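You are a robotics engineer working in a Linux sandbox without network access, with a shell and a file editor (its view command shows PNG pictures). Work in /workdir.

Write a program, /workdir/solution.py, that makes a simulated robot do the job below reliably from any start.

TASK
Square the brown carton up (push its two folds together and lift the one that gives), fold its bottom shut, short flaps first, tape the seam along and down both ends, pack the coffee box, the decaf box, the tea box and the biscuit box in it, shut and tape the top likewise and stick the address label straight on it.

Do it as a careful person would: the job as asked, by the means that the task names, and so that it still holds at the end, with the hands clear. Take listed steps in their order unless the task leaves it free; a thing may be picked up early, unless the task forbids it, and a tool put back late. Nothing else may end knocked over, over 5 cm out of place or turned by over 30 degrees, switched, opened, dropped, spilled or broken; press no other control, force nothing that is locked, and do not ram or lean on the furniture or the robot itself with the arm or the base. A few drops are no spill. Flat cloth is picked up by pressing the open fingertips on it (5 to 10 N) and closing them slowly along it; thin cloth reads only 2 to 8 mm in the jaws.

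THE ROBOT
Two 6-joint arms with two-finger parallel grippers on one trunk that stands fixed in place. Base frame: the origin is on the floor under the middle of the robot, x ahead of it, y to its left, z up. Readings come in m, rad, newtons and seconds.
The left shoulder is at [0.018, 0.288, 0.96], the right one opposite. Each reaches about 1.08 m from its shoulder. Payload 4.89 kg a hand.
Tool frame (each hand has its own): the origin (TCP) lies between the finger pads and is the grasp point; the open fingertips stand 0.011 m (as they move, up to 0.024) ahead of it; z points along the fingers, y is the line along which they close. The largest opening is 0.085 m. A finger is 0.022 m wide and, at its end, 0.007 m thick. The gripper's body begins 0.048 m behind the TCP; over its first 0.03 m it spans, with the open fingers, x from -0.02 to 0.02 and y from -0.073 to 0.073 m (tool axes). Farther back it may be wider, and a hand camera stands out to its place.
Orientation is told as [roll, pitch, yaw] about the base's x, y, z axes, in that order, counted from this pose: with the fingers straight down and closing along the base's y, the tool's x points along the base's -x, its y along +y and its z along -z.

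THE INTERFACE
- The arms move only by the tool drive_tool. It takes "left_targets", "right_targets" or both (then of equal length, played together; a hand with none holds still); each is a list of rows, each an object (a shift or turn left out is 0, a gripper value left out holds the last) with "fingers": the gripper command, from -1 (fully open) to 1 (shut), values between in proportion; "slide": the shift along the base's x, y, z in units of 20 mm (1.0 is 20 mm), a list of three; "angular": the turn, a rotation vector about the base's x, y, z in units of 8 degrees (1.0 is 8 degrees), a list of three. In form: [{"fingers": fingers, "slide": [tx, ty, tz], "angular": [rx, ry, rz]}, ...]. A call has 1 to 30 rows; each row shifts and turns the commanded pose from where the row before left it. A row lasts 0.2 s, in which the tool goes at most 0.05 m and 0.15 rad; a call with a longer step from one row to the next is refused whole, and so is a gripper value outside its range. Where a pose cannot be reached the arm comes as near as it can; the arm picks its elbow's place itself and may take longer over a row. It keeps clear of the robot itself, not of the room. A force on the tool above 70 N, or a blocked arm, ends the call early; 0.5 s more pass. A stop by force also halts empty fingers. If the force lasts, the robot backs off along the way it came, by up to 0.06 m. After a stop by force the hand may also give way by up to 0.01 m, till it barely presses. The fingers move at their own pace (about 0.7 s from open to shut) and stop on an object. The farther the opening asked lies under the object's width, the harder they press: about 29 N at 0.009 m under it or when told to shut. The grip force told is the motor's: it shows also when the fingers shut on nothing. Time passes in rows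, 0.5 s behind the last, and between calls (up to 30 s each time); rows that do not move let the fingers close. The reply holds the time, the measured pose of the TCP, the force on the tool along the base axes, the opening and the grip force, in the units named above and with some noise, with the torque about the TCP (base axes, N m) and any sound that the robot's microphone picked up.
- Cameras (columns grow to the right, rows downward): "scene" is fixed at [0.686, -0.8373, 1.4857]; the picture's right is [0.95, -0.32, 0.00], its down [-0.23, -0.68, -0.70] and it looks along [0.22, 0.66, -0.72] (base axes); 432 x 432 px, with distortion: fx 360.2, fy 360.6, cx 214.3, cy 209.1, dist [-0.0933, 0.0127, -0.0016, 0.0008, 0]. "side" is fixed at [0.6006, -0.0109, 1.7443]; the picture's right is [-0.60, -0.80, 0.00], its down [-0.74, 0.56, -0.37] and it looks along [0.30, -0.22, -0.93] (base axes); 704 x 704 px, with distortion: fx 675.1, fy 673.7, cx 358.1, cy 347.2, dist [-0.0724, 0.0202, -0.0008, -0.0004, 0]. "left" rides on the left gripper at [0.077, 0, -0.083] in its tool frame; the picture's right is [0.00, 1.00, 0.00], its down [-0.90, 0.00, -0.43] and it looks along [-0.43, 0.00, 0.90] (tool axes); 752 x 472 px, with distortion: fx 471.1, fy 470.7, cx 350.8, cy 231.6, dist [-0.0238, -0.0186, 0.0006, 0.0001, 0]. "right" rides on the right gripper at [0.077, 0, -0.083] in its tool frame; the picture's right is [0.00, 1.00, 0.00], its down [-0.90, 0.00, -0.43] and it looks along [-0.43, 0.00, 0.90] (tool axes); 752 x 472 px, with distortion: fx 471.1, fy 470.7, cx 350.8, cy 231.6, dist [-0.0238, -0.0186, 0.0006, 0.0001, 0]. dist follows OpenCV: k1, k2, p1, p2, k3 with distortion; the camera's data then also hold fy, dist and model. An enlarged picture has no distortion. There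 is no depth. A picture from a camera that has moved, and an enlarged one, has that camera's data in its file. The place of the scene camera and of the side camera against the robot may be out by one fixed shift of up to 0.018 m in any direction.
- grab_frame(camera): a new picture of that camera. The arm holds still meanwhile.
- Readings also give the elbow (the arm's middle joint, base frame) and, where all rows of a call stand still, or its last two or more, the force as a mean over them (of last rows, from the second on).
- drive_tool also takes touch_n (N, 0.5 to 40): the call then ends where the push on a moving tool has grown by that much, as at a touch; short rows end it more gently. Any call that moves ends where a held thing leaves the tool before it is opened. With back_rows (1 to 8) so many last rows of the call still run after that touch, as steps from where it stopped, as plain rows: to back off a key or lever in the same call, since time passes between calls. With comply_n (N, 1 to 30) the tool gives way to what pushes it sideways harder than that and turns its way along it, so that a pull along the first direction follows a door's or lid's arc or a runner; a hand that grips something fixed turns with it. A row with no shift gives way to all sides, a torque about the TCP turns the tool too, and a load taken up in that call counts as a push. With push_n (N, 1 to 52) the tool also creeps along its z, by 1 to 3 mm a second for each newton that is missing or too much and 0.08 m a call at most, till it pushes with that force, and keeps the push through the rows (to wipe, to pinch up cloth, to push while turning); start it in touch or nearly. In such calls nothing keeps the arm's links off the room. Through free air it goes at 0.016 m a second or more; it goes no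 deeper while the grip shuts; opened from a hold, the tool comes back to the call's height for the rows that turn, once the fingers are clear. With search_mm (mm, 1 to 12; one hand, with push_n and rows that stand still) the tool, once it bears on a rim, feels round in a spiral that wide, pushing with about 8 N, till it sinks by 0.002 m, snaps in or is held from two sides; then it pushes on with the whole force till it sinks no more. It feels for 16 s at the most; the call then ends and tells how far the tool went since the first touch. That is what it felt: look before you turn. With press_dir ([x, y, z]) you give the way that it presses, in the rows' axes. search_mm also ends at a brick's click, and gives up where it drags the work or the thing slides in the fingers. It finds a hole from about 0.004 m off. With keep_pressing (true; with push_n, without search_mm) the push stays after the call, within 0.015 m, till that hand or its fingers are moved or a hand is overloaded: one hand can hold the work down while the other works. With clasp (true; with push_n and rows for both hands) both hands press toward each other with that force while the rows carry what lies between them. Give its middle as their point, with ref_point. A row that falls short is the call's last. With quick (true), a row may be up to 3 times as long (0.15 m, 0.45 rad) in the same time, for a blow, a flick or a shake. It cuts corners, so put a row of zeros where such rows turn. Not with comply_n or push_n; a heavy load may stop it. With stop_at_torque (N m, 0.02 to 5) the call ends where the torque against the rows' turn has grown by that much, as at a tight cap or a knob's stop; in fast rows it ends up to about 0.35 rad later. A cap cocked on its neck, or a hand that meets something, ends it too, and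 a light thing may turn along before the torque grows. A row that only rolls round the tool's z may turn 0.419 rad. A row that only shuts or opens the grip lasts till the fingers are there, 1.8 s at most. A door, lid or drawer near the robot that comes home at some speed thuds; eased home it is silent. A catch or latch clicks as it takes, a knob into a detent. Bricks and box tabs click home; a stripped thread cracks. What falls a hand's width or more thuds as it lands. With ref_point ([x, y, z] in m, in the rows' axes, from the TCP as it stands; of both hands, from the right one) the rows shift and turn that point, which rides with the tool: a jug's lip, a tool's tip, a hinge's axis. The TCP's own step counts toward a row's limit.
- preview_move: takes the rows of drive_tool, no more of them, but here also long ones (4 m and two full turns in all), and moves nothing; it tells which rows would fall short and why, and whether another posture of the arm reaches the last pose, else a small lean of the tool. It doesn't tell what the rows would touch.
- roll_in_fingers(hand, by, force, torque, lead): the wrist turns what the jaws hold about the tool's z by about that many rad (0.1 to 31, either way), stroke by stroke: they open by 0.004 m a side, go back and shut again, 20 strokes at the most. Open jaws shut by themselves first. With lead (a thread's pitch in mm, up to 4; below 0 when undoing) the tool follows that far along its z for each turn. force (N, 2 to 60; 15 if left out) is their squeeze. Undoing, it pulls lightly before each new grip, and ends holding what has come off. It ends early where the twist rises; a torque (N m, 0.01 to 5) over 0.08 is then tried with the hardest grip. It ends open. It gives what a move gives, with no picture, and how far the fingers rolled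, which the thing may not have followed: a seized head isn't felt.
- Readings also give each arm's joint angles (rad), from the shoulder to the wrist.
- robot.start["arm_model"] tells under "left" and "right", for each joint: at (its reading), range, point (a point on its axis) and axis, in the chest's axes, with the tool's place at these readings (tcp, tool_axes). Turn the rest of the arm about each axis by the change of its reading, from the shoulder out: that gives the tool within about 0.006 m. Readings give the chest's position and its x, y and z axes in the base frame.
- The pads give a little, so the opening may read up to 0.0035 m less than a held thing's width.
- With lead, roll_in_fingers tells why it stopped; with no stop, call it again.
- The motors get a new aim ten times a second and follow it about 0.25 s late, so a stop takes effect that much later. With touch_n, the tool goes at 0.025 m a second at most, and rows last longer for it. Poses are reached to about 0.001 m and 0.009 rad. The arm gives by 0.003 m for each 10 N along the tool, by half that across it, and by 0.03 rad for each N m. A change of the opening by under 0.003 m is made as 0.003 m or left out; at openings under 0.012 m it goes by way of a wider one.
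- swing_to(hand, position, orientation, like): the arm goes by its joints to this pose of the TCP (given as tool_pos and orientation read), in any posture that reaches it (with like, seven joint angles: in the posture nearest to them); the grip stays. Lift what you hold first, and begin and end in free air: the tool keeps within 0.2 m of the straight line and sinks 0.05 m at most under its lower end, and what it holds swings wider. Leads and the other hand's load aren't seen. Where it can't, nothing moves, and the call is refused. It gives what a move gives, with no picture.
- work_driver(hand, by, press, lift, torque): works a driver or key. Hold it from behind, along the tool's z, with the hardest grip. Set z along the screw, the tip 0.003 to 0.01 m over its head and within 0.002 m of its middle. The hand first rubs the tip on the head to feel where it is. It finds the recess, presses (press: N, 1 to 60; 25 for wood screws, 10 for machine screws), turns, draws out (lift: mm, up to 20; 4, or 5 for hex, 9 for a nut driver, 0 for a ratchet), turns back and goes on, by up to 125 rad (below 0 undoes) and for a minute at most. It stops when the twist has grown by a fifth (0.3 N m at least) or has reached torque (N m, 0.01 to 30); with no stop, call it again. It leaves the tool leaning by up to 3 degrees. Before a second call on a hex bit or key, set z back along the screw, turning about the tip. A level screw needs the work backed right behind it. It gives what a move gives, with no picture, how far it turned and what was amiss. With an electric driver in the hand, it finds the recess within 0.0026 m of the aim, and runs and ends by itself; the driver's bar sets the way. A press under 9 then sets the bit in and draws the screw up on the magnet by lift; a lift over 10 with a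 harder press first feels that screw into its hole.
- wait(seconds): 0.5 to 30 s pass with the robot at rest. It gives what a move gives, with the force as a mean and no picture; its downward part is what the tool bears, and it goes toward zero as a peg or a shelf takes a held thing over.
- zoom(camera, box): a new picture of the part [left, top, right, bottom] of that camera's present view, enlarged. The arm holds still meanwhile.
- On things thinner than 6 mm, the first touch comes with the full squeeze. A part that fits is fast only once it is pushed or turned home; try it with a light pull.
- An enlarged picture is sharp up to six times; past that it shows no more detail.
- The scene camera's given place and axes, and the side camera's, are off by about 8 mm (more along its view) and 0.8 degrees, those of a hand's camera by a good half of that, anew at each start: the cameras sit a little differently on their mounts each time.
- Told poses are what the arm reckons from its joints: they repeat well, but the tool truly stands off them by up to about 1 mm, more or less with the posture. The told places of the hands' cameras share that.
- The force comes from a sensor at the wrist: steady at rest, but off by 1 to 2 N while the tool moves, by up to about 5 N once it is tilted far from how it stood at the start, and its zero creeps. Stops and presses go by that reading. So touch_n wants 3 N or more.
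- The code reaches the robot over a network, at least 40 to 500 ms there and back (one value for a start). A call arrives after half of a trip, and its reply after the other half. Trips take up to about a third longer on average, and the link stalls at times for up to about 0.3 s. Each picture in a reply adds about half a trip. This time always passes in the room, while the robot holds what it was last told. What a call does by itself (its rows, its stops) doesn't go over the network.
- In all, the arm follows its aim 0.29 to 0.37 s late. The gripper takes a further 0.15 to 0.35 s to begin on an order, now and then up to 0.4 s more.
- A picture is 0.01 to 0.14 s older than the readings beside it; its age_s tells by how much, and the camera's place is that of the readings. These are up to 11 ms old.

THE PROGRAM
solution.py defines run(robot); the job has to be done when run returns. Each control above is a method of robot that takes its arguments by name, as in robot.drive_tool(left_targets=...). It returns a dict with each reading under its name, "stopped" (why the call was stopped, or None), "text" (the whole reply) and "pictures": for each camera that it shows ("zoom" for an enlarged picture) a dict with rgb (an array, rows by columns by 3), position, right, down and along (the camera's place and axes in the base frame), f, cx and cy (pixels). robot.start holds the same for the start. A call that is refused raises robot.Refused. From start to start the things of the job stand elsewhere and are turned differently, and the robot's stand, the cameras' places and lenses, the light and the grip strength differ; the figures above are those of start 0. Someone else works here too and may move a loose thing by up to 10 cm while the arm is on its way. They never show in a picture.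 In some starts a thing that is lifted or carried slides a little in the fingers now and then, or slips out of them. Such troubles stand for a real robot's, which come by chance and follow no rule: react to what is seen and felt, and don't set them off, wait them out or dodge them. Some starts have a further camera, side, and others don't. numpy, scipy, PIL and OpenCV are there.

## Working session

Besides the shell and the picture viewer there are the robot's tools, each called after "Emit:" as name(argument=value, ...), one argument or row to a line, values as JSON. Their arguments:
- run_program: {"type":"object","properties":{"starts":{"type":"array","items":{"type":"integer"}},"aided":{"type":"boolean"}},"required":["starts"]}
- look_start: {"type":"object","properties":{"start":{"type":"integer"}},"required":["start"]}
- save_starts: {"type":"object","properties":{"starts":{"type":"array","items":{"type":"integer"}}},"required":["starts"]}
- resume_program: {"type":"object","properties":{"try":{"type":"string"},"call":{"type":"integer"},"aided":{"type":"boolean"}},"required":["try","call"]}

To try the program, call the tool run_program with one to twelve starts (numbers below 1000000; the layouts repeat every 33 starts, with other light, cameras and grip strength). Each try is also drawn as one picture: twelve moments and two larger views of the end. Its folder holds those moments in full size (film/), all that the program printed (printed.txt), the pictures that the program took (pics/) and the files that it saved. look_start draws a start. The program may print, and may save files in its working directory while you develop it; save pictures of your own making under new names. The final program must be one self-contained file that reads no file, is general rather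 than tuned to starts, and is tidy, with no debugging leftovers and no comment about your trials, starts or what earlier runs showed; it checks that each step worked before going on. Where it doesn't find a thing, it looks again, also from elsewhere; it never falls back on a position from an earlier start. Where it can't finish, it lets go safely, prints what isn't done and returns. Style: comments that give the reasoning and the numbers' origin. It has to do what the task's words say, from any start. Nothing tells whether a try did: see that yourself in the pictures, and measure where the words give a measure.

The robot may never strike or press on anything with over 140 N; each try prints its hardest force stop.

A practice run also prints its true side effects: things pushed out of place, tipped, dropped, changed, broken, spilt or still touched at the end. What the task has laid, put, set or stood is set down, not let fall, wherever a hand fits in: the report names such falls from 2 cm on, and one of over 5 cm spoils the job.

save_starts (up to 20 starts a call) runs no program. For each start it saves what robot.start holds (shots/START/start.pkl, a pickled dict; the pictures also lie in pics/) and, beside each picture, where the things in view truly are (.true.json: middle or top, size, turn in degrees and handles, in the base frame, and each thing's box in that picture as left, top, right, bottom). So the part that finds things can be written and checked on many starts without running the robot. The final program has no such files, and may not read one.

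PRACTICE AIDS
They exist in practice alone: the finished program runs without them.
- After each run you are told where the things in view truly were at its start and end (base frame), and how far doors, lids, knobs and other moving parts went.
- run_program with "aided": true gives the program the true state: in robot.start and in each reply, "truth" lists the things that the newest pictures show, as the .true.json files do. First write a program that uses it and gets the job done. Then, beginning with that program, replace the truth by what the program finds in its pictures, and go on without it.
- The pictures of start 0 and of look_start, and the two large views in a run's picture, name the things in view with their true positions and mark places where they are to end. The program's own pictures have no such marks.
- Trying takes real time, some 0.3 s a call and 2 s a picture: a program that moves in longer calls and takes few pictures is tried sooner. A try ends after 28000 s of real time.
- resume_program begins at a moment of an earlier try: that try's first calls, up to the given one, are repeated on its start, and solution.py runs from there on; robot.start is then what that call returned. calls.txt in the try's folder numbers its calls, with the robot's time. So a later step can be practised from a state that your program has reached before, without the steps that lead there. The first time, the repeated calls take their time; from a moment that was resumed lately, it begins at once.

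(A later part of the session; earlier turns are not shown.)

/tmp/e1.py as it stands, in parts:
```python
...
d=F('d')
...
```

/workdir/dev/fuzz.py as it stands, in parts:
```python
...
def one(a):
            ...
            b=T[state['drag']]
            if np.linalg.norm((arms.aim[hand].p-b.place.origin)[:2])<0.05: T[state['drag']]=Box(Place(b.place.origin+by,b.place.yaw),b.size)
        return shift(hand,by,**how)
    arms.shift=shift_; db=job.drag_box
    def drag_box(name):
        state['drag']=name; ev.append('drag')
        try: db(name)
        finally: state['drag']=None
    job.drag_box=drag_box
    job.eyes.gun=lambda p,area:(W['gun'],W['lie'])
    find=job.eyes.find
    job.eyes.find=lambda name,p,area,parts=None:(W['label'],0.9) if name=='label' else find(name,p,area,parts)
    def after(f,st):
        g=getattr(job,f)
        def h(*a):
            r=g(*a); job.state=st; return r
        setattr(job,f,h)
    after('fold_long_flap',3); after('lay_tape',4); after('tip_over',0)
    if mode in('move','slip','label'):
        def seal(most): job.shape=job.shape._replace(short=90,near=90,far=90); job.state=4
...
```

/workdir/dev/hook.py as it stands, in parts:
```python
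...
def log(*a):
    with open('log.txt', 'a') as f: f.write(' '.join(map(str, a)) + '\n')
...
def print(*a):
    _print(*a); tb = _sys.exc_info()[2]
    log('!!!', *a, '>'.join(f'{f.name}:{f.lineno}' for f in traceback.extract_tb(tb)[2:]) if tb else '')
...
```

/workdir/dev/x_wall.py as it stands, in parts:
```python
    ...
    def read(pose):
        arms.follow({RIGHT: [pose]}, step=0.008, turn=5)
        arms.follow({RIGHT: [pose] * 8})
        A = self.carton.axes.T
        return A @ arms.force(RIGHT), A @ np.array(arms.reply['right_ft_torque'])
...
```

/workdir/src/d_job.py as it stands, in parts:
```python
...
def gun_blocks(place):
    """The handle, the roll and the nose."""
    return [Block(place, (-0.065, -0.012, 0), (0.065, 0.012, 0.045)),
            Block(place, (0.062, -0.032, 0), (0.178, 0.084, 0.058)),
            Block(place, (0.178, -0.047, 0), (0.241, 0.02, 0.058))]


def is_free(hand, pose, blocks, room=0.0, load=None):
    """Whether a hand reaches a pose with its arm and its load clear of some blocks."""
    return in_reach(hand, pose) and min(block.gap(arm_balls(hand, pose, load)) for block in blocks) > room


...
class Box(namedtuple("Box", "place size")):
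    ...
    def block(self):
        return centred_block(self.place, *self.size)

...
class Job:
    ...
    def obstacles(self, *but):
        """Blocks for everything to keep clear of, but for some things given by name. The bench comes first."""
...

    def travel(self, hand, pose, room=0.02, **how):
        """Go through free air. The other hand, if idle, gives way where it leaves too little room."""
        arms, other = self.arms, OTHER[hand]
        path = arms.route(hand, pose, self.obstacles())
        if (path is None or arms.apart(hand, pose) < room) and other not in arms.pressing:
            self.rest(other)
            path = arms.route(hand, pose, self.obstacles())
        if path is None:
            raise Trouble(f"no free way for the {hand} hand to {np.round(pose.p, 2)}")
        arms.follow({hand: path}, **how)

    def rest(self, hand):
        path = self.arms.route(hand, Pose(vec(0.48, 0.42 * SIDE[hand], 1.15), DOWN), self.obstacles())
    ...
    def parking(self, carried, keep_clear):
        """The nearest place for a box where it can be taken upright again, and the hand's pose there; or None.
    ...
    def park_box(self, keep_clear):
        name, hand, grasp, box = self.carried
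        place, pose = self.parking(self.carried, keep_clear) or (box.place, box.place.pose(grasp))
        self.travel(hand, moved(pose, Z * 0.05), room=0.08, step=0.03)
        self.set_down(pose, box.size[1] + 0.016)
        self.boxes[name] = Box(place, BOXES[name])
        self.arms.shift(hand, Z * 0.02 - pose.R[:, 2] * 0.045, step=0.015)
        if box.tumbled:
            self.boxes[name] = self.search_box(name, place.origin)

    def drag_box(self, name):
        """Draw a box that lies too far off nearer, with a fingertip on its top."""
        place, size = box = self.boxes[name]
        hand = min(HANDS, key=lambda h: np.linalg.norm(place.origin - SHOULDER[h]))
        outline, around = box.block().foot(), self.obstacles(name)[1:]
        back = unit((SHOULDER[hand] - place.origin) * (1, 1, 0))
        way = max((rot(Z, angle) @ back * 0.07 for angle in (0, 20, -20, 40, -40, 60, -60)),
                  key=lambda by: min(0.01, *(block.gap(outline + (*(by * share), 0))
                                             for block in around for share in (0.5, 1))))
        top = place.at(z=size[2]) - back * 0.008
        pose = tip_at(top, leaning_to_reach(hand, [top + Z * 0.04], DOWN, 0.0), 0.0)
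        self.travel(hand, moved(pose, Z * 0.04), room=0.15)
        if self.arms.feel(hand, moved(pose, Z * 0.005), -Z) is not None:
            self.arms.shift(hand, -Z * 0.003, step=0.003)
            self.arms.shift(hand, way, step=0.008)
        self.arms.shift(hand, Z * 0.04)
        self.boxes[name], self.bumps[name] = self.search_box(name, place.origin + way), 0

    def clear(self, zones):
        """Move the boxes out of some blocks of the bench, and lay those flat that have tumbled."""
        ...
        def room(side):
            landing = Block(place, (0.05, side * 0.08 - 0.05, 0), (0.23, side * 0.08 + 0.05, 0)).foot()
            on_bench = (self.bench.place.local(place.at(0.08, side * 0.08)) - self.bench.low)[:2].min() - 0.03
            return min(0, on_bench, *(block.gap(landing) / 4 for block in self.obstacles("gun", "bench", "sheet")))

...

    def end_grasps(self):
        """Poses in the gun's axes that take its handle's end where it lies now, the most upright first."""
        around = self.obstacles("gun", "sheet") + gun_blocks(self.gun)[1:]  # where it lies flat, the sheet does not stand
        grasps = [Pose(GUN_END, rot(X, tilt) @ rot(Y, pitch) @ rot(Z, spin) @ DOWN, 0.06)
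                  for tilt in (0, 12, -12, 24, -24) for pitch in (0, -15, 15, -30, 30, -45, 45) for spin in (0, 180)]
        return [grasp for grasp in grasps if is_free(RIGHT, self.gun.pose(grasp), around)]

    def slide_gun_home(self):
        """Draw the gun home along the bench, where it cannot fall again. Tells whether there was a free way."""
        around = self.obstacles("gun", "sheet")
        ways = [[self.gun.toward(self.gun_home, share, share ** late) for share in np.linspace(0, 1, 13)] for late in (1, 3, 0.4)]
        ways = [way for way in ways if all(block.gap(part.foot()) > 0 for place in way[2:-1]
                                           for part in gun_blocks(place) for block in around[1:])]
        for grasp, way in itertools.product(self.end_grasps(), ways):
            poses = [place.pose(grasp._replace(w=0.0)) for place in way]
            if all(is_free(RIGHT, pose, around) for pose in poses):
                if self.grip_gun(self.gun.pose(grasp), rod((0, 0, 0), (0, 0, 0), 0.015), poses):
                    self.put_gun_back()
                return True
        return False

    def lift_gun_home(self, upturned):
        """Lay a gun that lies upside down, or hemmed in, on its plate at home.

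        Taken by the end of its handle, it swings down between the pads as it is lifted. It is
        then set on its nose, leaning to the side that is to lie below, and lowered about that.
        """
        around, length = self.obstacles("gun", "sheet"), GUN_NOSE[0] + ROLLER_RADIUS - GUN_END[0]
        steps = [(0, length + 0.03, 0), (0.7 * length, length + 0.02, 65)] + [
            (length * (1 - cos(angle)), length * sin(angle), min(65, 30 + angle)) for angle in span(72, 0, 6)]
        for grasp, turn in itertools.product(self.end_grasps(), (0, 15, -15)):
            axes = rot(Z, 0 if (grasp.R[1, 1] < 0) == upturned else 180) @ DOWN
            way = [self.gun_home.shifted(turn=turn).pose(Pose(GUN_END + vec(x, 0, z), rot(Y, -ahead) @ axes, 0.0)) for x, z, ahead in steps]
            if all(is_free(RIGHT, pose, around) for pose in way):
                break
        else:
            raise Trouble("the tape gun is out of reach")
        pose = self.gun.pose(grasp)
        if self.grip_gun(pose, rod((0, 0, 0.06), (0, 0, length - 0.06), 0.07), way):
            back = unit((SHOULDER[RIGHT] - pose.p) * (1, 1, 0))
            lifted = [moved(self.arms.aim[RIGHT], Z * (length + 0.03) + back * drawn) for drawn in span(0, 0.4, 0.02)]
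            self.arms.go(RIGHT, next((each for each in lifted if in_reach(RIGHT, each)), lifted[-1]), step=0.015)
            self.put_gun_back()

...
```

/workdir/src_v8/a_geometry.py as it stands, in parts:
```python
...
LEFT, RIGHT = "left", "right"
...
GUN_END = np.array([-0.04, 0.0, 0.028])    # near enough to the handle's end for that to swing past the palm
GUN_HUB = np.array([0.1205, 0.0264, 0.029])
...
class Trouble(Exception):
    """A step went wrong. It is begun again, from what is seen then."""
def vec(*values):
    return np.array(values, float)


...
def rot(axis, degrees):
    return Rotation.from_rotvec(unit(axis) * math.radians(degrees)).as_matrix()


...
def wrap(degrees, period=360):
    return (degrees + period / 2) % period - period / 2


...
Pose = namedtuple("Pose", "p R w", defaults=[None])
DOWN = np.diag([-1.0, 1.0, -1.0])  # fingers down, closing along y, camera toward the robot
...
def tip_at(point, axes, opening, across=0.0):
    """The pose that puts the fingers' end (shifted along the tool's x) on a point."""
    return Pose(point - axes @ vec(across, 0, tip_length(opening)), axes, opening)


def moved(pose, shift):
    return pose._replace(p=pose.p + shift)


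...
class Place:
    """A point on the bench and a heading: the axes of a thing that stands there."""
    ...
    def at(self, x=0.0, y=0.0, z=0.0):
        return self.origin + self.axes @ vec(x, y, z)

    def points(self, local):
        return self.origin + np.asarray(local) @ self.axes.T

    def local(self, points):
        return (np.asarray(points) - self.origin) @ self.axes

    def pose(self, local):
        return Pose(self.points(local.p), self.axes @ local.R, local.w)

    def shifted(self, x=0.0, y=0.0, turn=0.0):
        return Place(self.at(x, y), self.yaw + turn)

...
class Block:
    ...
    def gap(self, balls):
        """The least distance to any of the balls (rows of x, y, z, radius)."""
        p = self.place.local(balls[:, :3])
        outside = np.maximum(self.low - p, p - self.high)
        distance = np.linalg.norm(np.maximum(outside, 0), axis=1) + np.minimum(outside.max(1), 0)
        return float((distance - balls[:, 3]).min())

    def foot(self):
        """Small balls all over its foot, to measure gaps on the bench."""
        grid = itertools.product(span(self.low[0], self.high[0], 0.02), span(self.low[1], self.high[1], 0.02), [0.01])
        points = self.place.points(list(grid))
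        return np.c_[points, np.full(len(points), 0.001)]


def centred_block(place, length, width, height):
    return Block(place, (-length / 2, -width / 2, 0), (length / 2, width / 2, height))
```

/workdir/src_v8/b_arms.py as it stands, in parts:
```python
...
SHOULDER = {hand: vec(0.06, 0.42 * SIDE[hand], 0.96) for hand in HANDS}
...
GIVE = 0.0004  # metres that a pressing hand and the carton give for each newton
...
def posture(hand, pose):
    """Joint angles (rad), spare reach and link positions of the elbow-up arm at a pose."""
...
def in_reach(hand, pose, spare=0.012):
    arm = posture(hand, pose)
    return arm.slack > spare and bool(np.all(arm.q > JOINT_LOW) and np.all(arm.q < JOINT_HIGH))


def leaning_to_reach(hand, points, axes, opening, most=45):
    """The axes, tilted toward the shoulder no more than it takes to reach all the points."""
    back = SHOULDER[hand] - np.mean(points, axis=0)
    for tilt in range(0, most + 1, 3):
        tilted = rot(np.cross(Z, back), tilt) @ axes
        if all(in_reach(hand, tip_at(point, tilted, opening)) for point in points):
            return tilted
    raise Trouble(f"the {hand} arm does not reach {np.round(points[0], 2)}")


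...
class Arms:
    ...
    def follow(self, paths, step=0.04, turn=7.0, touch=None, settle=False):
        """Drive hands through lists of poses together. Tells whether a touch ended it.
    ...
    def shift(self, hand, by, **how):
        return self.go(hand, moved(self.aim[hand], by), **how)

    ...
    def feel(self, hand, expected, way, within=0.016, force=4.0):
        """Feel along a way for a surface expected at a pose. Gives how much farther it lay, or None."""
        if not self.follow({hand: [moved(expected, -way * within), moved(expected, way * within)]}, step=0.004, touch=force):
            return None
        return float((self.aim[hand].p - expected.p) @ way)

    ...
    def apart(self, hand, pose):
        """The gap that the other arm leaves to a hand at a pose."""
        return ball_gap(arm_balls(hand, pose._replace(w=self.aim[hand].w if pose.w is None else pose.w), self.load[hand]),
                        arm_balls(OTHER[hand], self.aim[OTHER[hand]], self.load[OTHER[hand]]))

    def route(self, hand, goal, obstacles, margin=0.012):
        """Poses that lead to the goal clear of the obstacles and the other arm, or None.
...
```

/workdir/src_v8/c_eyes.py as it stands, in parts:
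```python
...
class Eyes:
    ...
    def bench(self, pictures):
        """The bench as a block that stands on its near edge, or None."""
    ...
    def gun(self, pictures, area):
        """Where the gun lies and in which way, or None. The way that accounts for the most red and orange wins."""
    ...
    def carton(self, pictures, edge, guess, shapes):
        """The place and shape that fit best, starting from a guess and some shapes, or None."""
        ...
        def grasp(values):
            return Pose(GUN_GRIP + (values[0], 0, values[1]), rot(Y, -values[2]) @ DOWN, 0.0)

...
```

```bash
cd /workdir && tail -n +7 fuzz1.txt | cut -c1-330; cat /tmp/bash_jobs.1000/7ff3a8d8593d/rc
```

```text
0(0) FAIL 16s drop gun [0.86 0.01] 6 upturned | Could not shut and tape the bottom: the tape gun is out of reach. seal>take_gun>lift_gun_home | Not done: shut and tape the bottom. 
2(2) FAIL 12s drop gun [ 0.84 -0.04] -71 flat | Could not shut and tape the bottom: the tape gun is out of reach. seal>take_gun>lift_gun_home | Not done: shut and tape the bottom. 
10(10) FAIL 10s drop gun [0.68 0.09] 302 upturned | Could not shut and tape the bottom: the tape gun is out of reach. seal>take_gun>lift_gun_home | Not done: shut and tape the bottom. 
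11(11) FAIL 14s drop gun [ 0.8  -0.09] -59 flat | Could not shut and tape the bottom: the tape gun is out of reach. seal>take_gun>lift_gun_home | Not done: shut and tape the bottom. 
14(14) FAIL 11s drop gun [ 0.75 -0.03] -68 flat | Could not shut and tape the bottom: the tape gun is out of reach. seal>take_gun>lift_gun_home | Not done: shut and tape the bottom. 
18(18) FAIL 13s drop gun [0.69 0.02] -48 upturned | Could not shut and tape the bottom: the tape gun is out of reach. seal>take_gun>lift_gun_home | Not done: shut and tape the bottom. 
19(19) FAIL 13s drop gun [0.8  0.01] -35 upturned | Could not shut and tape the bottom: the tape gun is out of reach. seal>take_gun>lift_gun_home | Not done: shut and tape the bottom. 
24(24) FAIL 13s drop gun [ 0.72 -0.31] -102 upturned | Could not shut and tape the bottom: the tape gun is out of reach. seal>take_gun>lift_gun_home | Not done: shut and tape the bottom. 
25(25) FAIL 12s drop gun [ 0.64 -0.34] -32 flat | Could not shut and tape the bottom: the tape gun is out of reach. seal>take_gun>lift_gun_home | Not done: shut and tape the bottom. 
29(29) FAIL 18s drop gun [0.88 0.11] -220 upturned | Could not shut and tape the bottom: the tape gun is out of reach. seal>take_gun>lift_gun_home | Not done: shut and tape the bottom. 
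34(1) FAIL 11s drop gun [ 0.69 -0.02] 313 upturned | Could not shut and tape the bottom: the tape gun is out of reach. seal>take_gun>lift_gun_home | Not done: shut and tape the bottom. 
42(9) FAIL 11s drop gun [ 0.79 -0.29] -136 flat | Could not shut and tape the bottom: no free way for the right hand to [ 0.84 -0.24  0.82]. seal>take_gun>lift_gun_home>grip_gun>travel | Not done: shut and tape the bottom. 
43(10) FAIL 10s drop gun [ 0.65 -0.03] -34 flat | Could not shut and tape the bottom: the tape gun is out of reach. seal>take_gun>lift_gun_home | Not done: shut and tape the bottom. 
46(13) FAIL 16s drop gun [ 0.83 -0.09] -66 upturned | Could not shut and tape the bottom: the tape gun is out of reach. seal>take_gun>lift_gun_home | Not done: shut and tape the bottom. 
50(17) FAIL 14s drop gun [ 0.85 -0.04] 293 flat | Could not shut and tape the bottom: the tape gun is out of reach. seal>take_gun>lift_gun_home | Not done: shut and tape the bottom. 
52(19) FAIL 14s drop gun [ 0.8  -0.02] -64 upturned | Could not shut and tape the bottom: the tape gun is out of reach. seal>take_gun>lift_gun_home | Not done: shut and tape the bottom. 
55(22) FAIL 14s drop gun [0.73 0.08] 339 flat | Could not shut and tape the bottom: the tape gun is out of reach. seal>take_gun>lift_gun_home | Not done: shut and tape the bottom. 
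57(24) FAIL 15s drop gun [ 0.63 -0.05] -36 upturned | Could not shut and tape the bottom: the tape gun is out of reach. seal>take_gun>lift_gun_home | Not done: shut and tape the bottom. 
58(25) FAIL 13s drop gun [ 0.76 -0.07] -51 flat | Could not shut and tape the bottom: the tape gun is out of reach. seal>take_gun>lift_gun_home | Not done: shut and tape the bottom. 
62(29) FAIL 21s drop gun [ 0.88 -0.21] -109 flat | Could not shut and tape the bottom: the tape gun is out of reach. seal>take_gun>lift_gun_home | Not done: shut and tape the bottom. 
63(30) FAIL 13s drop gun [ 0.68 -0.07] -54 flat | Could not shut and tape the bottom: the tape gun is out of reach. seal>take_gun>lift_gun_home | Not done: shut and tape the bottom. 
65(32) FAIL 16s drop gun [ 0.87 -0.16] 299 flat | Could not shut and tape the bottom: the tape gun is out of reach. seal>take_gun>lift_gun_home | Not done: shut and tape the bottom. 
66(0) FAIL 18s drop gun [ 0.85 -0.17] -84 flat | Could not shut and tape the bottom: the tape gun is out of reach. seal>take_gun>lift_gun_home | Not done: shut and tape the bottom. 
67(1) FAIL 12s drop gun [ 0.53 -0.27] -66 upturned | Could not shut and tape the bottom: the tape gun is out of reach. seal>take_gun>lift_gun_home | Not done: shut and tape the bottom. 
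68(2) FAIL 14s drop gun [ 0.62 -0.03] -179 flat | Could not shut and tape the bottom: the tape gun is out of reach. seal>take_gun>lift_gun_home | Not done: shut and tape the bottom. 
70(4) FAIL 15s drop gun [ 0.84 -0.25] -79 flat | Could not shut and tape the bottom: the tape gun is out of reach. seal>take_gun>lift_gun_home | Not done: shut and tape the bottom. 
75(9) FAIL 13s drop gun [ 0.83 -0.13] 286 upturned | Could not shut and tape the bottom: the tape gun is out of reach. seal>take_gun>lift_gun_home | Not done: shut and tape the bottom. 
76(10) FAIL 11s drop gun [ 0.74 -0.13] -42 flat | Could not shut and tape the bottom: the tape gun is out of reach. seal>take_gun>lift_gun_home | Not done: shut and tape the bottom. 
77(11) FAIL 14s drop gun [ 0.8  -0.17] 312 upturned | Could not shut and tape the bottom: the tape gun is out of reach. seal>take_gun>lift_gun_home | Not done: shut and tape the bottom. 
79(13) FAIL 23s drop gun [0.65 0.06] -159 upturned | Could not shut and tape the bottom: the tape gun is out of reach. seal>take_gun>lift_gun_home | Not done: shut and tape the bottom. 
80(14) FAIL 13s drop gun [ 0.71 -0.02] -49 upturned | Could not shut and tape the bottom: the tape gun is out of reach. seal>take_gun>lift_gun_home | Not done: shut and tape the bottom. 
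81(15) FAIL 15s drop gun [ 0.84 -0.22] 250 flat | Could not shut and tape the bottom: no free way for the right hand to [ 0.86 -0.15  0.82]. seal>take_gun>lift_gun_home>grip_gun>travel | Not done: shut and tape the bottom. 
86(20) FAIL 12s drop gun [0.82 0.03] -64 upturned | Could not shut and tape the bottom: the tape gun is out of reach. seal>take_gun>lift_gun_home | Not done: shut and tape the bottom. 
87(21) FAIL 14s drop gun [ 0.86 -0.17] -87 upturned | Could not shut and tape the bottom: the tape gun is out of reach. seal>take_gun>lift_gun_home | Not done: shut and tape the bottom. 
88(22) FAIL 13s drop gun [0.78 0.03] -44 upturned | Could not shut and tape the bottom: the tape gun is out of reach. seal>take_gun>lift_gun_home | Not done: shut and tape the bottom. 
94(28) FAIL 12s drop gun [ 0.77 -0.02] -73 flat | Could not shut and tape the bottom: the tape gun is out of reach. seal>take_gun>lift_gun_home | Not done: shut and tape the bottom. 
95(29) FAIL 21s drop gun [0.84 0.05] -56 flat | Could not shut and tape the bottom: the tape gun is out of reach. seal>take_gun>lift_gun_home | Not done: shut and tape the bottom. 
96(30) FAIL 12s drop gun [ 0.69 -0.36] -22 upturned | Could not shut and tape the bottom: the tape gun is out of reach. seal>take_gun>lift_gun_home | Not done: shut and tape the bottom. 
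gun: 38 of 99 failedcat: /tmp/bash_jobs.1000/7ff3a8d8593d/rc: No such file or directory
```

```bash
cd /workdir && python3 - <<'E'
import glob,re
for f in sorted(glob.glob('runs/0[4-6]*/log.txt')):
    L=open(f).read().split('\n'); tg=None
    for i,l in enumerate(L):
        if 'take>grip' in l: tg=l
        if '!!!' in l and 'lost what' in l:
            p=[x for x in L[:i] if x.startswith('[')][-1]
            t=lambda s:int(re.search(r' t(\d+)',s).group(1))
            if tg is None: continue
            w=re.findall(r'w([\d.]+)',tg)[-1]
            print(f.split('/')[1],'GUN' if float(w)<25 else 'box',f'dt={t(p)-t(tg)}',re.search(r'\] t\d+ (\S+)',p).group(1),re.findall(r'[LR]\[[^\]]*\]',p)[-1],re.findall(r'row \d+',p))
E
tail -n +46 fuzz1.txt | cut -c1-300
```

```text
048_start41 GUN dt=6 seal>take_gun:1561 R[755 -673 986] ['row 23']
048_start46 box dt=3 pack>take_box:1112 L[690 231 840] ['row 6']
048_start46 GUN dt=114 put_gun_ba>travel:932 R[900 -410 980] ['row 21']
048_start55 box dt=2 pack>take_box:1112 L[686 357 841] ['row 6']
048_start65 GUN dt=87 put_gun_ba>travel:932 R[910 -549 984] ['row 30']
048_start65 GUN dt=6 lay_tape>travel:932 R[912 -546 984] ['row 1']
055_start57 GUN dt=9 lay_tape>travel:952 R[616 -515 921] ['row 13']
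057_start114 box dt=2 pack>take_box:1191 R[640 169 839] ['row 6']
057_start120 box dt=2 pack>take_box:1191 L[833 80 825] ['row 5']
059_start215 GUN dt=103 put_gun_ba>travel:988 R[741 -416 914] ['row 20']
059_start223 box dt=5 park_box>travel:988 L[648 109 881] ['row 8']
067_start42 box dt=8 put_in>travel:1007 L[799 218 982] ['row 6']
067_start99 box dt=2 move_box>take_box:1219 L[704 49 837] ['row 6']
```

```bash
cd /workdir && sed -n '/^gun:/,$p' fuzz1.txt | cut -c1-330; cat /tmp/bash_jobs.1000/7ff3a8d8593d/rc
```

```text
gun: 38 of 99 failed
gunmove: 0 of 66 failed
0(0) FAIL 19s mv label [ 0.95 -0.19] | Could not stick the label on: the label is not to be seen. take_label>take_label>find_label | Not done: stick the label on. 
1(1) FAIL 12s mv label [0.8  0.07] | Could not stick the label on: the label is not to be seen. take_label>take_label>find_label | Not done: stick the label on. 
2(2) FAIL 11s mv label [ 0.9  -0.01] | Could not stick the label on: the label is not to be seen. take_label>take_label>find_label | Not done: stick the label on. 
3(3) FAIL 11s mv label [0.8  0.03] | Could not stick the label on: the label is not to be seen. take_label>take_label>find_label | Not done: stick the label on. 
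4(4) FAIL 14s mv label [0.92 0.06] | Could not stick the label on: the label is not to be seen. take_label>take_label>find_label | Not done: stick the label on. 
5(5) FAIL 13s mv label [0.85 0.15] | Could not stick the label on: the label is not to be seen. take_label>take_label>find_label | Not done: stick the label on. 
6(6) FAIL 11s drag | Could not stick the label on: the label is not to be seen. take_label>take_label>find_label | Not done: stick the label on. 
7(7) FAIL 14s drag | Could not stick the label on: the label is not to be seen. take_label>take_label>find_label | Not done: stick the label on. 
8(8) FAIL 11s mv label [0.84 0.03] | Could not stick the label on: the label is not to be seen. take_label>take_label>find_label | Not done: stick the label on. 
9(9) FAIL 12s mv label [ 0.91 -0.  ] | Could not stick the label on: the label is not to be seen. take_label>take_label>find_label | Not done: stick the label on. 
10(10) FAIL 10s mv label [0.81 0.05] | Could not stick the label on: the label is not to be seen. take_label>take_label>find_label | Not done: stick the label on. 
11(11) FAIL 14s mv label [0.88 0.03] | Could not stick the label on: the label is not to be seen. take_label>take_label>find_label | Not done: stick the label on. 
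12(12) FAIL 11s mv label [0.87 0.28] | Could not stick the label on: the label is not to be seen. take_label>take_label>find_label | Not done: stick the label on. 
13(13) FAIL 14s mv label [0.94 0.1 ] | Could not stick the label on: the label is not to be seen. take_label>take_label>find_label | Not done: stick the label on. 
14(14) FAIL 11s mv label [0.91 0.03] | Could not stick the label on: the label is not to be seen. take_label>take_label>find_label | Not done: stick the label on. 
15(15) FAIL 14s drag | Could not stick the label on: the label is not to be seen. take_label>take_label>find_label | Not done: stick the label on. 
16(16) FAIL 10s mv label [0.85 0.13] | Could not stick the label on: the label is not to be seen. take_label>take_label>find_label | Not done: stick the label on. 
17(17) FAIL 12s mv label [0.86 0.14] | Could not stick the label on: the label is not to be seen. take_label>take_label>find_label | Not done: stick the label on. 
18(18) FAIL 14s drag | Could not stick the label on: the label is not to be seen. take_label>take_label>find_label | Not done: stick the label on. 
19(19) FAIL 12s mv label [0.92 0.06] | Could not stick the label on: the label is not to be seen. take_label>take_label>find_label | Not done: stick the label on. 
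20(20) FAIL 12s mv label [0.91 0.16] | Could not stick the label on: the label is not to be seen. take_label>take_label>find_label | Not done: stick the label on. 
21(21) FAIL 13s mv label [ 0.96 -0.02] | Could not stick the label on: the label is not to be seen. take_label>take_label>find_label | Not done: stick the label on. 
22(22) FAIL 12s mv label [0.92 0.2 ] | Could not stick the label on: the label is not to be seen. take_label>take_label>find_label | Not done: stick the label on. 
23(23) FAIL 15s mv label [0.88 0.06] | Could not stick the label on: the label is not to be seen. take_label>take_label>find_label | Not done: stick the label on. 
24(24) FAIL 13s mv label [0.76 0.02] | Could not stick the label on: the label is not to be seen. take_label>take_label>find_label | Not done: stick the label on. 
25(25) FAIL 11s mv label [0.87 0.05] | Could not stick the label on: the label is not to be seen. take_label>take_label>find_label | Not done: stick the label on. 
26(26) FAIL 15s mv label [ 0.8  -0.04] | Could not stick the label on: the label is not to be seen. take_label>take_label>find_label | Not done: stick the label on. 
27(27) FAIL 11s mv label [0.85 0.18] | Could not stick the label on: the label is not to be seen. take_label>take_label>find_label | Not done: stick the label on. 
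28(28) FAIL 10s mv label [0.91 0.12] | Could not stick the label on: the label is not to be seen. take_label>take_label>find_label | Not done: stick the label on. 
29(29) FAIL 20s mv label [1.   0.14] | Could not stick the label on: the label is not to be seen. take_label>take_label>find_label | Not done: stick the label on. 
30(30) FAIL 11s mv label [0.8  0.16] | Could not stick the label on: the label is not to be seen. take_label>take_label>find_label | Not done: stick the label on. 
31(31) FAIL 9s mv label [0.78 0.16] | Could not stick the label on: the label is not to be seen. take_label>take_label>find_label | Not done: stick the label on. 
32(32) FAIL 15s mv label [ 0.94 -0.04] | Could not stick the label on: the label is not to be seen. take_label>take_label>find_label | Not done: stick the label on. 
33(0) FAIL 18s mv label [ 0.96 -0.14] | Could not stick the label on: the label is not to be seen. take_label>take_label>find_label | Not done: stick the label on. 
34(1) FAIL 11s mv label [0.81 0.09] | Could not stick the label on: the label is not to be seen. take_label>take_label>find_label | Not done: stick the label on. 
35(2) FAIL 9s mv label [0.87 0.01] | Could not stick the label on: the label is not to be seen. take_label>take_label>find_label | Not done: stick the label on. 
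36(3) FAIL 10s mv label [ 0.8 -0.1] | Could not stick the label on: the label is not to be seen. take_label>take_label>find_label | Not done: stick the label on. 
37(4) FAIL 13s mv label [ 0.94 -0.06] | Could not stick the label on: the label is not to be seen. take_label>take_label>find_label | Not done: stick the label on. 
38(5) FAIL 12s mv label [0.85 0.11] | Could not stick the label on: the label is not to be seen. take_label>take_label>find_label | Not done: stick the label on. 
39(6) FAIL 11s drag | Could not stick the label on: the label is not to be seen. take_label>take_label>find_label | Not done: stick the label on. 
40(7) FAIL 14s drag | Could not stick the label on: the label is not to be seen. take_label>take_label>find_label | Not done: stick the label on. 
41(8) FAIL 11s mv label [ 0.87 -0.04] | Could not stick the label on: the label is not to be seen. take_label>take_label>find_label | Not done: stick the label on. 
42(9) FAIL 11s mv label [ 0.91 -0.  ] | Could not stick the label on: the label is not to be seen. take_label>take_label>find_label | Not done: stick the label on. 
43(10) FAIL 10s mv label [0.86 0.08] | Could not stick the label on: the label is not to be seen. take_label>take_label>find_label | Not done: stick the label on. 
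44(11) FAIL 14s mv label [ 0.83 -0.04] | Could not stick the label on: the label is not to be seen. take_label>take_label>find_label | Not done: stick the label on. 
45(12) FAIL 11s mv label [0.84 0.28] | Could not stick the label on: the label is not to be seen. take_label>take_label>find_label | Not done: stick the label on. 
46(13) FAIL 14s mv label [0.95 0.06] | Could not stick the label on: the label is not to be seen. take_label>take_label>find_label | Not done: stick the label on. 
47(14) FAIL 11s mv label [0.92 0.02] | Could not stick the label on: the label is not to be seen. take_label>take_label>find_label | Not done: stick the label on. 
48(15) FAIL 14s drag | Could not stick the label on: the label is not to be seen. take_label>take_label>find_label | Not done: stick the label on. 
49(16) FAIL 10s mv label [0.81 0.06] | Could not stick the label on: the label is not to be seen. take_label>take_label>find_label | Not done: stick the label on. 
50(17) FAIL 12s mv label [0.87 0.18] | Could not stick the label on: the label is not to be seen. take_label>take_label>find_label | Not done: stick the label on. 
51(18) FAIL 14s drag | Could not stick the label on: the label is not to be seen. take_label>take_label>find_label | Not done: stick the label on. 
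52(19) FAIL 12s mv label [0.9  0.09] | Could not stick the label on: the label is not to be seen. take_label>take_label>find_label | Not done: stick the label on. 
53(20) FAIL 13s mv label [0.9  0.06] | Could not stick the label on: the label is not to be seen. take_label>take_label>find_label | Not done: stick the label on. 
54(21) FAIL 14s mv label [0.93 0.1 ] | Could not stick the label on: the label is not to be seen. take_label>take_label>find_label | Not done: stick the label on. 
55(22) FAIL 14s mv label [0.88 0.15] | Could not stick the label on: the label is not to be seen. take_label>take_label>find_label | Not done: stick the label on. 
56(23) FAIL 17s mv label [ 0.87 -0.  ] | Could not stick the label on: the label is not to be seen. take_label>take_label>find_label | Not done: stick the label on. 
57(24) FAIL 15s mv label [0.79 0.01] | Could not stick the label on: the label is not to be seen. take_label>take_label>find_label | Not done: stick the label on. 
58(25) FAIL 12s mv label [0.87 0.04] | Could not stick the label on: the label is not to be seen. take_label>take_label>find_label | Not done: stick the label on. 
59(26) FAIL 17s mv label [ 0.82 -0.07] | Could not stick the label on: the label is not to be seen. take_label>take_label>find_label | Not done: stick the label on. 
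60(27) FAIL 12s mv label [0.86 0.09] | Could not stick the label on: the label is not to be seen. take_label>take_label>find_label | Not done: stick the label on. 
cat: /tmp/bash_jobs.1000/7ff3a8d8593d/rc: No such file or directory
```

```bash
cd /workdir && kill -- -$(cat /tmp/bash_jobs.1000/7ff3a8d8593d/pid) 2>/dev/null; sed -i "s/(W\['label'\],0.9) if name=='label'/(W['label'].shifted(),0.9) if name=='label'/" dev/fuzz.py
cat > dev/fz_dbg.py <<'E'
import sys; A=sys.argv[1:]; sys.argv=sys.argv[:1]
exec(open('/workdir/dev/fuzz.py').read().split("if __name__")[0])
w=sys.stdout.write; seen=set()
def once(s):
    if s not in seen: seen.add(s); w('   '+s+'\n')
ltr=leaning_to_reach
def leaning_to_reach(hand,points,axes,opening,most=45):
    try: return ltr(hand,points,axes,opening,most)
    except Trouble:
        if sys._getframe(1).f_code.co_name=='above':
            k=posture(hand,tip_at(points[0],axes,opening)); once(f'above {hand} q={k.q.round(2)} slack={k.slack:.3f} z={axes[:,2].round(2)}')
        raise
tr=Job.travel
def travel(s,hand,pose,*a,**k):
    try: return tr(s,hand,pose,*a,**k)
    except Trouble as e:
        if 'no free' in str(e):
            p=posture(hand,pose); once(f'route {hand} from {s.arms.aim[hand].p.round(2)} q={posture(hand,s.arms.aim[hand]).q.round(2)} to {pose.p.round(2)} q={p.q.round(2)} slack={p.slack:.3f} apart={s.arms.apart(hand,pose):.3f} carton={s.carton.origin.round(2)}')
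        raise
Job.travel=travel
lg=Job.lift_gun_home
def lift(s,up):
    try: return lg(s,up)
    except Trouble as e:
        if 'reach' in str(e):
            gs=[Pose(GUN_END, rot(X,t)@rot(Y,p)@rot(Z,sp)@DOWN,0.06) for t in (0,12,-12,24,-24) for p in (0,-15,15,-30,30,-45,45) for sp in (0,180)]
            once(f'gun {s.gun.origin[:2].round(2)} {wrap(s.gun.yaw):.0f} up={up} grasps={len(s.end_grasps())} spins={set(bool(g.R[1,1]<0) for g in s.end_grasps())} reachR={sum(in_reach(RIGHT,s.gun.pose(g)) for g in gs)} freeL={sum(is_free(LEFT,s.gun.pose(g),s.obstacles("gun","sheet")+gun_blocks(s.gun)[1:]) for g in gs)} carton={s.carton.origin[:2].round(2)}')
        raise
Job.lift_gun_home=lift
for n in A[1].split(','):
    seen.clear(); w(one((A[0],int(n)))[1][:110]+'\n'); sys.stdout.flush()
E
export OMP_NUM_THREADS=1 OPENBLAS_NUM_THREADS=1; (python3 dev/fz_dbg.py slip 33,132,41,46 > a.txt 2>&1 &  python3 dev/fz_dbg.py gun 0,2,10,11,14,18,19,24,25,42,43,46,57,62,66,67,70,76,77,81,96 > b.txt 2>&1; wait); cat a.txt; grep "^   " b.txt
```

```text
   above left q=[ 0.2   1.16  0.    0.53  1.54 -2.92] slack=-0.043 z=[-0.59  0.08 -0.8 ]
33(0) FAIL 13s drop coffee [0.74 0.1 ] (0.09, 0.056, 0.042) | Could not recover: the left arm does not reach [
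   above right q=[ 0.2   1.29  0.    1.09  1.53 -2.95] slack=-0.009 z=[-0.21  0.   -0.98]
132(0) FAIL 23s drop decaf [ 0.75 -0.15] (0.056, 0.042, 0.09) | Could not pack the boxes: the right arm does n
   route left from [ 0.51 -0.24  0.89] q=[ 0.81  0.82  1.06  1.89  1.57 -0.45] to [ 0.63 -0.36  0.86] q=[ 0.96  1.28  0.6   2.48  2.25 -0.83] slack=0.037 apart=0.073 carton=[ 0.67 -0.18  0.74]
   route left from [ 0.51 -0.24  1.04] q=[ 0.81  0.76  0.79  1.55  1.57 -0.45] to [ 0.63 -0.36  0.86] q=[ 0.96  1.28  0.6   2.48  2.25 -0.83] slack=0.037 apart=0.073 carton=[ 0.67 -0.18  0.74]
   route left from [ 0.5  -0.24  1.19] q=[ 0.8   0.76  0.42  1.29  1.55 -0.46] to [ 0.63 -0.36  0.86] q=[ 0.96  1.28  0.6   2.48  2.25 -0.83] slack=0.037 apart=0.073 carton=[ 0.67 -0.18  0.74]
41(8) FAIL 25s drop biscuit [0.71 0.12] (0.085, 0.038, 0.048); drop biscuit [ 0.76 -0.13] (0.048, 0.038, 0.085
   route left from [ 0.77 -0.18  1.  ] q=[ 0.52  1.05  0.43  1.7   1.43 -2.23] to [ 0.69 -0.33  0.85] q=[0.85 1.29 0.5  2.27 2.05 2.3 ] slack=0.026 apart=0.076 carton=[ 0.72 -0.13  0.74]
46(13) ok 21s drop decaf [ 0.76 -0.19] (0.09, 0.042, 0.056); drop tea [ 0.77 -0.05] (0.052, 0.04, 0.075) | Cou
   gun [0.86 0.01] 6 up=True grasps=0 spins=set() reachR=35 freeL=2 carton=[ 0.72 -0.13]
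   gun [ 0.84 -0.04] -71 up=False grasps=0 spins=set() reachR=46 freeL=0 carton=[ 0.67 -0.18]
   gun [0.68 0.09] -58 up=True grasps=0 spins=set() reachR=62 freeL=0 carton=[ 0.63 -0.19]
   gun [ 0.8  -0.09] -59 up=False grasps=0 spins=set() reachR=64 freeL=0 carton=[ 0.67 -0.18]
   gun [ 0.75 -0.03] -68 up=False grasps=0 spins=set() reachR=64 freeL=11 carton=[ 0.67 -0.18]
   gun [0.69 0.02] -48 up=True grasps=0 spins=set() reachR=70 freeL=2 carton=[ 0.62 -0.14]
   gun [0.8  0.01] -35 up=True grasps=0 spins=set() reachR=52 freeL=0 carton=[ 0.72 -0.13]
   gun [ 0.72 -0.31] -102 up=True grasps=0 spins=set() reachR=70 freeL=0 carton=[ 0.6 -0.2]
   gun [ 0.64 -0.34] -32 up=False grasps=0 spins=set() reachR=67 freeL=0 carton=[ 0.67 -0.18]
   route right from [ 0.73 -0.33  0.98] q=[-0.06  0.49  1.35  1.77  1.57 -0.06] to [ 0.84 -0.24  0.82] q=[0.14 1.39 0.08 1.04 1.87 2.58] slack=0.001 apart=0.444 carton=[ 0.68 -0.16  0.74]
   gun [ 0.65 -0.03] -34 up=False grasps=0 spins=set() reachR=70 freeL=6 carton=[ 0.63 -0.19]
   gun [ 0.83 -0.09] -66 up=True grasps=0 spins=set() reachR=56 freeL=0 carton=[ 0.72 -0.13]
   gun [ 0.63 -0.05] -36 up=True grasps=0 spins=set() reachR=70 freeL=7 carton=[ 0.6 -0.2]
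   gun [ 0.88 -0.21] -109 up=False grasps=0 spins=set() reachR=42 freeL=0 carton=[ 0.77 -0.07]
   gun [ 0.85 -0.17] -84 up=False grasps=0 spins=set() reachR=56 freeL=0 carton=[ 0.72 -0.13]
   gun [ 0.53 -0.27] -66 up=True grasps=0 spins=set() reachR=70 freeL=0 carton=[ 0.57 -0.11]
   gun [ 0.84 -0.25] -79 up=False grasps=0 spins=set() reachR=70 freeL=0 carton=[ 0.69 -0.16]
   gun [ 0.74 -0.13] -42 up=False grasps=0 spins=set() reachR=70 freeL=0 carton=[ 0.63 -0.19]
   gun [ 0.8  -0.17] -48 up=True grasps=0 spins=set() reachR=68 freeL=0 carton=[ 0.67 -0.18]
   route right from [ 0.79 -0.27  0.98] q=[0.03 0.67 1.07 1.66 1.57 0.03] to [ 0.86 -0.15  0.82] q=[ 0.28  1.45  0.    1.12  1.99 -0.87] slack=-0.008 apart=0.420 carton=[ 0.67 -0.18  0.74]
   gun [ 0.69 -0.36] -22 up=True grasps=0 spins=set() reachR=62 freeL=0 carton=[ 0.62 -0.2 ]
```

```bash
cd /workdir && sed -n 26,39p src/d_job.py; sed -n 146,169p src/a_geometry.py; python3 - <<'E'
def edit(p,pairs):
    s=open(p).read()
    for old,new in pairs:
        assert s.count(old)==1,old
        s=s.replace(old,new)
    open(p,'w').write(s)
edit('src/b_arms.py',[('''    """The axes, tilted toward the shoulder no more than it takes to reach all the points."""
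    back = SHOULDER[hand] - np.mean(points, axis=0)
    for tilt in range(0, most + 1, 3):
        tilted = rot(np.cross(Z, back), tilt) @ axes
''','''    """The axes, tilted toward the shoulder no more than it takes to reach all the points; spun only where the wrist demands it."""
    back = SHOULDER[hand] - np.mean(points, axis=0)
    for spin, tilt in itertools.product((0, 12, -12), range(0, most + 1, 3)):
        tilted = rot(np.cross(Z, back), tilt) @ axes @ rot(Z, spin)
''')])
edit('src/d_job.py',[('''    def travel(self, hand, pose, room=0.02, **how):
        """Go through free air. The other hand, if idle, gives way where it leaves too little room."""
''','''    def make_way(self, hand, pose, room):
        """A path through free air, or None. The other hand, if idle, gives way where it leaves too little room."""
'''),
('''            path = arms.route(hand, pose, self.obstacles())
        if path is None:
            raise Trouble(f"no free way for the {hand} hand to {np.round(pose.p, 2)}")
        arms.follow({hand: path}, **how)
''','''            path = arms.route(hand, pose, self.obstacles())
        return path

    def travel(self, hand, pose, room=0.02, **how):
        path = self.make_way(hand, pose, room)
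        if path is None:
            raise Trouble(f"no free way for the {hand} hand to {np.round(pose.p, 2)}")
        self.arms.follow({hand: path}, **how)
'''),
('''        place, pose = self.parking(self.carried, keep_clear) or (box.place, box.place.pose(grasp))
        self.travel(hand, moved(pose, Z * 0.05), room=0.08, step=0.03)
''','''        for _ in range(12):
            place, pose = self.parking(self.carried, keep_clear) or (box.place, box.place.pose(grasp))
            if self.make_way(hand, moved(pose, Z * 0.05), 0.08):
                break
            keep_clear = [*keep_clear, centred_block(place, 0.02, 0.02, 0.1)]
        self.travel(hand, moved(pose, Z * 0.05), room=0.08, step=0.03)
'''),
('''    def drag_box(self, name):
        """Draw a box that lies too far off nearer, with a fingertip on its top."""
''','''    def drag(self, hand, pose, way, force):
        """Draw a thing along the bench with a fingertip on its top, pressing by a force more than it takes to feel that."""
        self.travel(hand, moved(pose, Z * 0.04), room=0.15)
        if self.arms.feel(hand, moved(pose, Z * 0.005), -Z) is not None:
            self.arms.shift(hand, -Z * force * GIVE, step=0.003)
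            self.arms.shift(hand, way, step=0.008)
        self.arms.shift(hand, Z * 0.04)

    def drag_box(self, name):
        """Draw a box that lies too far off nearer."""
'''),
('''        pose = tip_at(top, leaning_to_reach(hand, [top + Z * 0.04], DOWN, 0.0), 0.0)
        self.travel(hand, moved(pose, Z * 0.04), room=0.15)
        if self.arms.feel(hand, moved(pose, Z * 0.005), -Z) is not None:
            self.arms.shift(hand, -Z * 0.003, step=0.003)
            self.arms.shift(hand, way, step=0.008)
        self.arms.shift(hand, Z * 0.04)
''','''        self.drag(hand, tip_at(top, leaning_to_reach(hand, [top + Z * 0.04], DOWN, 0.0), 0.0), way, 7.5)
'''),
('''    def end_grasps(self):
        """Poses in the gun's axes that take its handle's end where it lies now, the most upright first."""
        around = self.obstacles("gun", "sheet") + gun_blocks(self.gun)[1:]  # where it lies flat, the sheet does not stand
''','''    def end_grasps(self, place):
        """Poses in the gun's axes that take its handle's end where it lies at a place, the most upright first."""
        around = self.obstacles("gun", "sheet") + gun_blocks(place)[1:]  # where it lies flat, the sheet does not stand
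'''),
('''        return [grasp for grasp in grasps if is_free(RIGHT, self.gun.pose(grasp), around)]
''','''        return [grasp for grasp in grasps
                if all(is_free(RIGHT, place.pose(moved(grasp, -grasp.R[:, 2] * back)), around) for back in (0, 0.06))]

    def drag_gun(self, upturned):
        """Draw a gun whose handle cannot be gripped out into the open, by its roll, where its weight lies."""
        place, around = self.gun, self.obstacles("gun", "sheet")
        top = place.at(GUN_HUB[0], -GUN_HUB[1] if upturned else GUN_HUB[1], 2 * GUN_HUB[2])

        def gaps(way):  # to the things around, and to the bench's edges
            outline = np.vstack([part.foot() for part in gun_blocks(Place(place.origin + way, place.yaw))])
            hub = self.bench.place.local(top + way)
            return vec(*(block.gap(outline) for block in around[1:]), *(hub - self.bench.low - 0.07)[:2], self.bench.high[1] - hub[1] - 0.07)

        needed = np.minimum(gaps(np.zeros(3)), 0) - 0.003
        ways = [rot(Z, angle) @ X * length for angle in range(0, 360, 20) for length in (0.05, 0.1, 0.15)]
        ways = [way for way in ways if all(np.all(gaps(way * share) > needed) for share in (0.25, 0.5, 0.75, 1))]
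        ways.sort(key=lambda way: (not self.end_grasps(Place(place.origin + way, place.yaw)),
                                   np.linalg.norm(place.origin + way - self.gun_home.origin)))
        for way, hand, tilt, spin in itertools.product(ways, (RIGHT, LEFT), (0, 15, 30), (0, 45, -45, 90, -90, 135, -135)):
            pose = tip_at(top, rot(np.cross(Z, SHOULDER[hand] - top), tilt) @ rot(Z, spin) @ DOWN, 0.0)
            if all(is_free(hand, moved(pose, way * share + Z * up), around) for share in (0, 0.5, 1) for up in (0, 0.04)):
                self.drag(hand, pose, way, 15)  # over three times its weight, for the fingertip to hold better than the bench
                self.gun = Place(place.origin + way, place.yaw)
                return
        raise Trouble("the tape gun is out of reach")
'''),
('itertools.product(self.end_grasps(), ways)','itertools.product(self.end_grasps(self.gun), ways)'),
('itertools.product(self.end_grasps(), (0, 15, -15))','itertools.product(self.end_grasps(self.gun), (0, 15, -15))'),
('''        else:
            raise Trouble("the tape gun is out of reach")
        pose = self.gun.pose(grasp)''','''        else:
            return self.drag_gun(upturned)
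        pose = self.gun.pose(grasp)'''),
])
edit('dev/fuzz.py',[('''    job.drag_box=drag_box
''','''    job.drag_box=drag_box; dg=job.drag_gun
    def drag_gun(up):
        dg(up); W['gun']=job.gun.shifted(turn=rng.uniform(-8,8)); ev.append('dg')
    job.drag_gun=drag_gun
''')])
E
sed -i 's/s.end_grasps()/s.end_grasps(s.gun)/g' dev/fz_dbg.py
export OMP_NUM_THREADS=1 OPENBLAS_NUM_THREADS=1; V=1 python3 dev/fuzz.py slip 33,132,41,46 | cut -c1-260;  V=1 timeout 480 python3 dev/fuzz.py gun 0,2,10,11,14,18,19,24,25,42,43,46,57,62,66,67,70,76,77,81,96 | cut -c1-220
```

```text
def flat_block(place):
    return centred_block(place, 2 * HALF_TUBE, 2 * HALF_FLAT, 0.013)


def gun_blocks(place):
    """The handle, the roll and the nose."""
    return [Block(place, (-0.065, -0.012, 0), (0.065, 0.012, 0.045)),
            Block(place, (0.062, -0.032, 0), (0.178, 0.084, 0.058)),
            Block(place, (0.178, -0.047, 0), (0.241, 0.02, 0.058))]


def is_free(hand, pose, blocks, room=0.0, load=None):
    """Whether a hand reaches a pose with its arm and its load clear of some blocks."""
    return in_reach(hand, pose) and min(block.gap(arm_balls(hand, pose, load)) for block in blocks) > room
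class Block:
    """A box-shaped obstacle, given by two opposite corners in the axes of a place."""

    def __init__(self, place, low, high):
        self.place, self.low, self.high = place, np.asarray(low, float), np.asarray(high, float)

    def gap(self, balls):
        """The least distance to any of the balls (rows of x, y, z, radius)."""
        p = self.place.local(balls[:, :3])
        outside = np.maximum(self.low - p, p - self.high)
        distance = np.linalg.norm(np.maximum(outside, 0), axis=1) + np.minimum(outside.max(1), 0)
        return float((distance - balls[:, 3]).min())

    def foot(self):
        """Small balls all over its foot, to measure gaps on the bench."""
        grid = itertools.product(span(self.low[0], self.high[0], 0.02), span(self.low[1], self.high[1], 0.02), [0.01])
        points = self.place.points(list(grid))
        return np.c_[points, np.full(len(points), 0.001)]


def centred_block(place, length, width, height):
    return Block(place, (-length / 2, -width / 2, 0), (length / 2, width / 2, height))


33(0) ok 17s drop coffee [0.74 0.1 ] (0.09, 0.056, 0.042); drop tea [0.68 0.22] (0.075, 0.04, 0.052) | 
132(0) ok 18s drop decaf [ 0.75 -0.15] (0.056, 0.042, 0.09) | 
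41(8) ok 17s drop biscuit [0.71 0.12] (0.085, 0.038, 0.048); drop biscuit [ 0.76 -0.13] (0.048, 0.038, 0.085); drag; drag; drag; drag | 
46(13) ok 18s drop decaf [ 0.76 -0.19] (0.09, 0.042, 0.056); drop tea [ 0.77 -0.05] (0.052, 0.04, 0.075) | 
slip: 0 of 4 failed
0(0) FAIL 42s drop gun [0.86 0.01] 6 upturned | Could not shut and tape the bottom: the tape gun is out of reach. seal>take_gun>lift_gun_home>drag_gun>drag_gun | Not done: shut and tape the bottom. 
2(2) ok 17s drop gun [ 0.84 -0.04] -71 flat; dg | 
10(10) ok 13s drop gun [0.68 0.09] 302 upturned; dg | 
11(11) ok 21s drop gun [ 0.8  -0.09] -59 flat; dg | 
14(14) ok 24s drop gun [ 0.75 -0.03] -68 flat; dg; dg | 
18(18) ok 31s drop gun [0.69 0.02] -48 upturned; dg; dg | 
19(19) FAIL 38s drop gun [0.8  0.01] -35 upturned; dg | Could not shut and tape the bottom: the tape gun is out of reach. seal>take_gun>lift_gun_home>drag_gun>drag_gun | Not done: shut and tape the bottom. 
24(24) ok 27s drop gun [ 0.72 -0.31] -102 upturned; dg | 
25(25) ok 22s drop gun [ 0.64 -0.34] -32 flat; dg | 
42(9) ok 12s drop gun [ 0.79 -0.29] -136 flat | 
43(10) ok 13s drop gun [ 0.65 -0.03] -34 flat; dg | 
46(13) FAIL 71s drop gun [ 0.83 -0.09] -66 upturned | Could not shut and tape the bottom: the tape gun is out of reach. seal>take_gun>lift_gun_home>drag_gun>drag_gun | Not done: shut and tape the bottom. 
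57(24) FAIL 44s drop gun [ 0.63 -0.05] -36 upturned | Could not shut and tape the bottom: the tape gun is out of reach. seal>take_gun>lift_gun_home>drag_gun>drag_gun | Not done: shut and tape the bottom. 
62(29) ok 26s drop gun [ 0.88 -0.21] -109 flat; dg | 
66(0) ok 19s drop gun [ 0.85 -0.17] -84 flat; dg | 
67(1) ok 14s drop gun [ 0.53 -0.27] -66 upturned; dg | 
70(4) ok 22s drop gun [ 0.84 -0.25] -79 flat; dg | 
76(10) ok 18s drop gun [ 0.74 -0.13] -42 flat; dg | 
77(11) ok 19s drop gun [ 0.8  -0.17] 312 upturned; dg | 
81(15) ok 14s drop gun [ 0.84 -0.22] 250 flat | 
96(30) ok 20s drop gun [ 0.69 -0.36] -22 upturned; dg | 
gun: 4 of 21 failed
```

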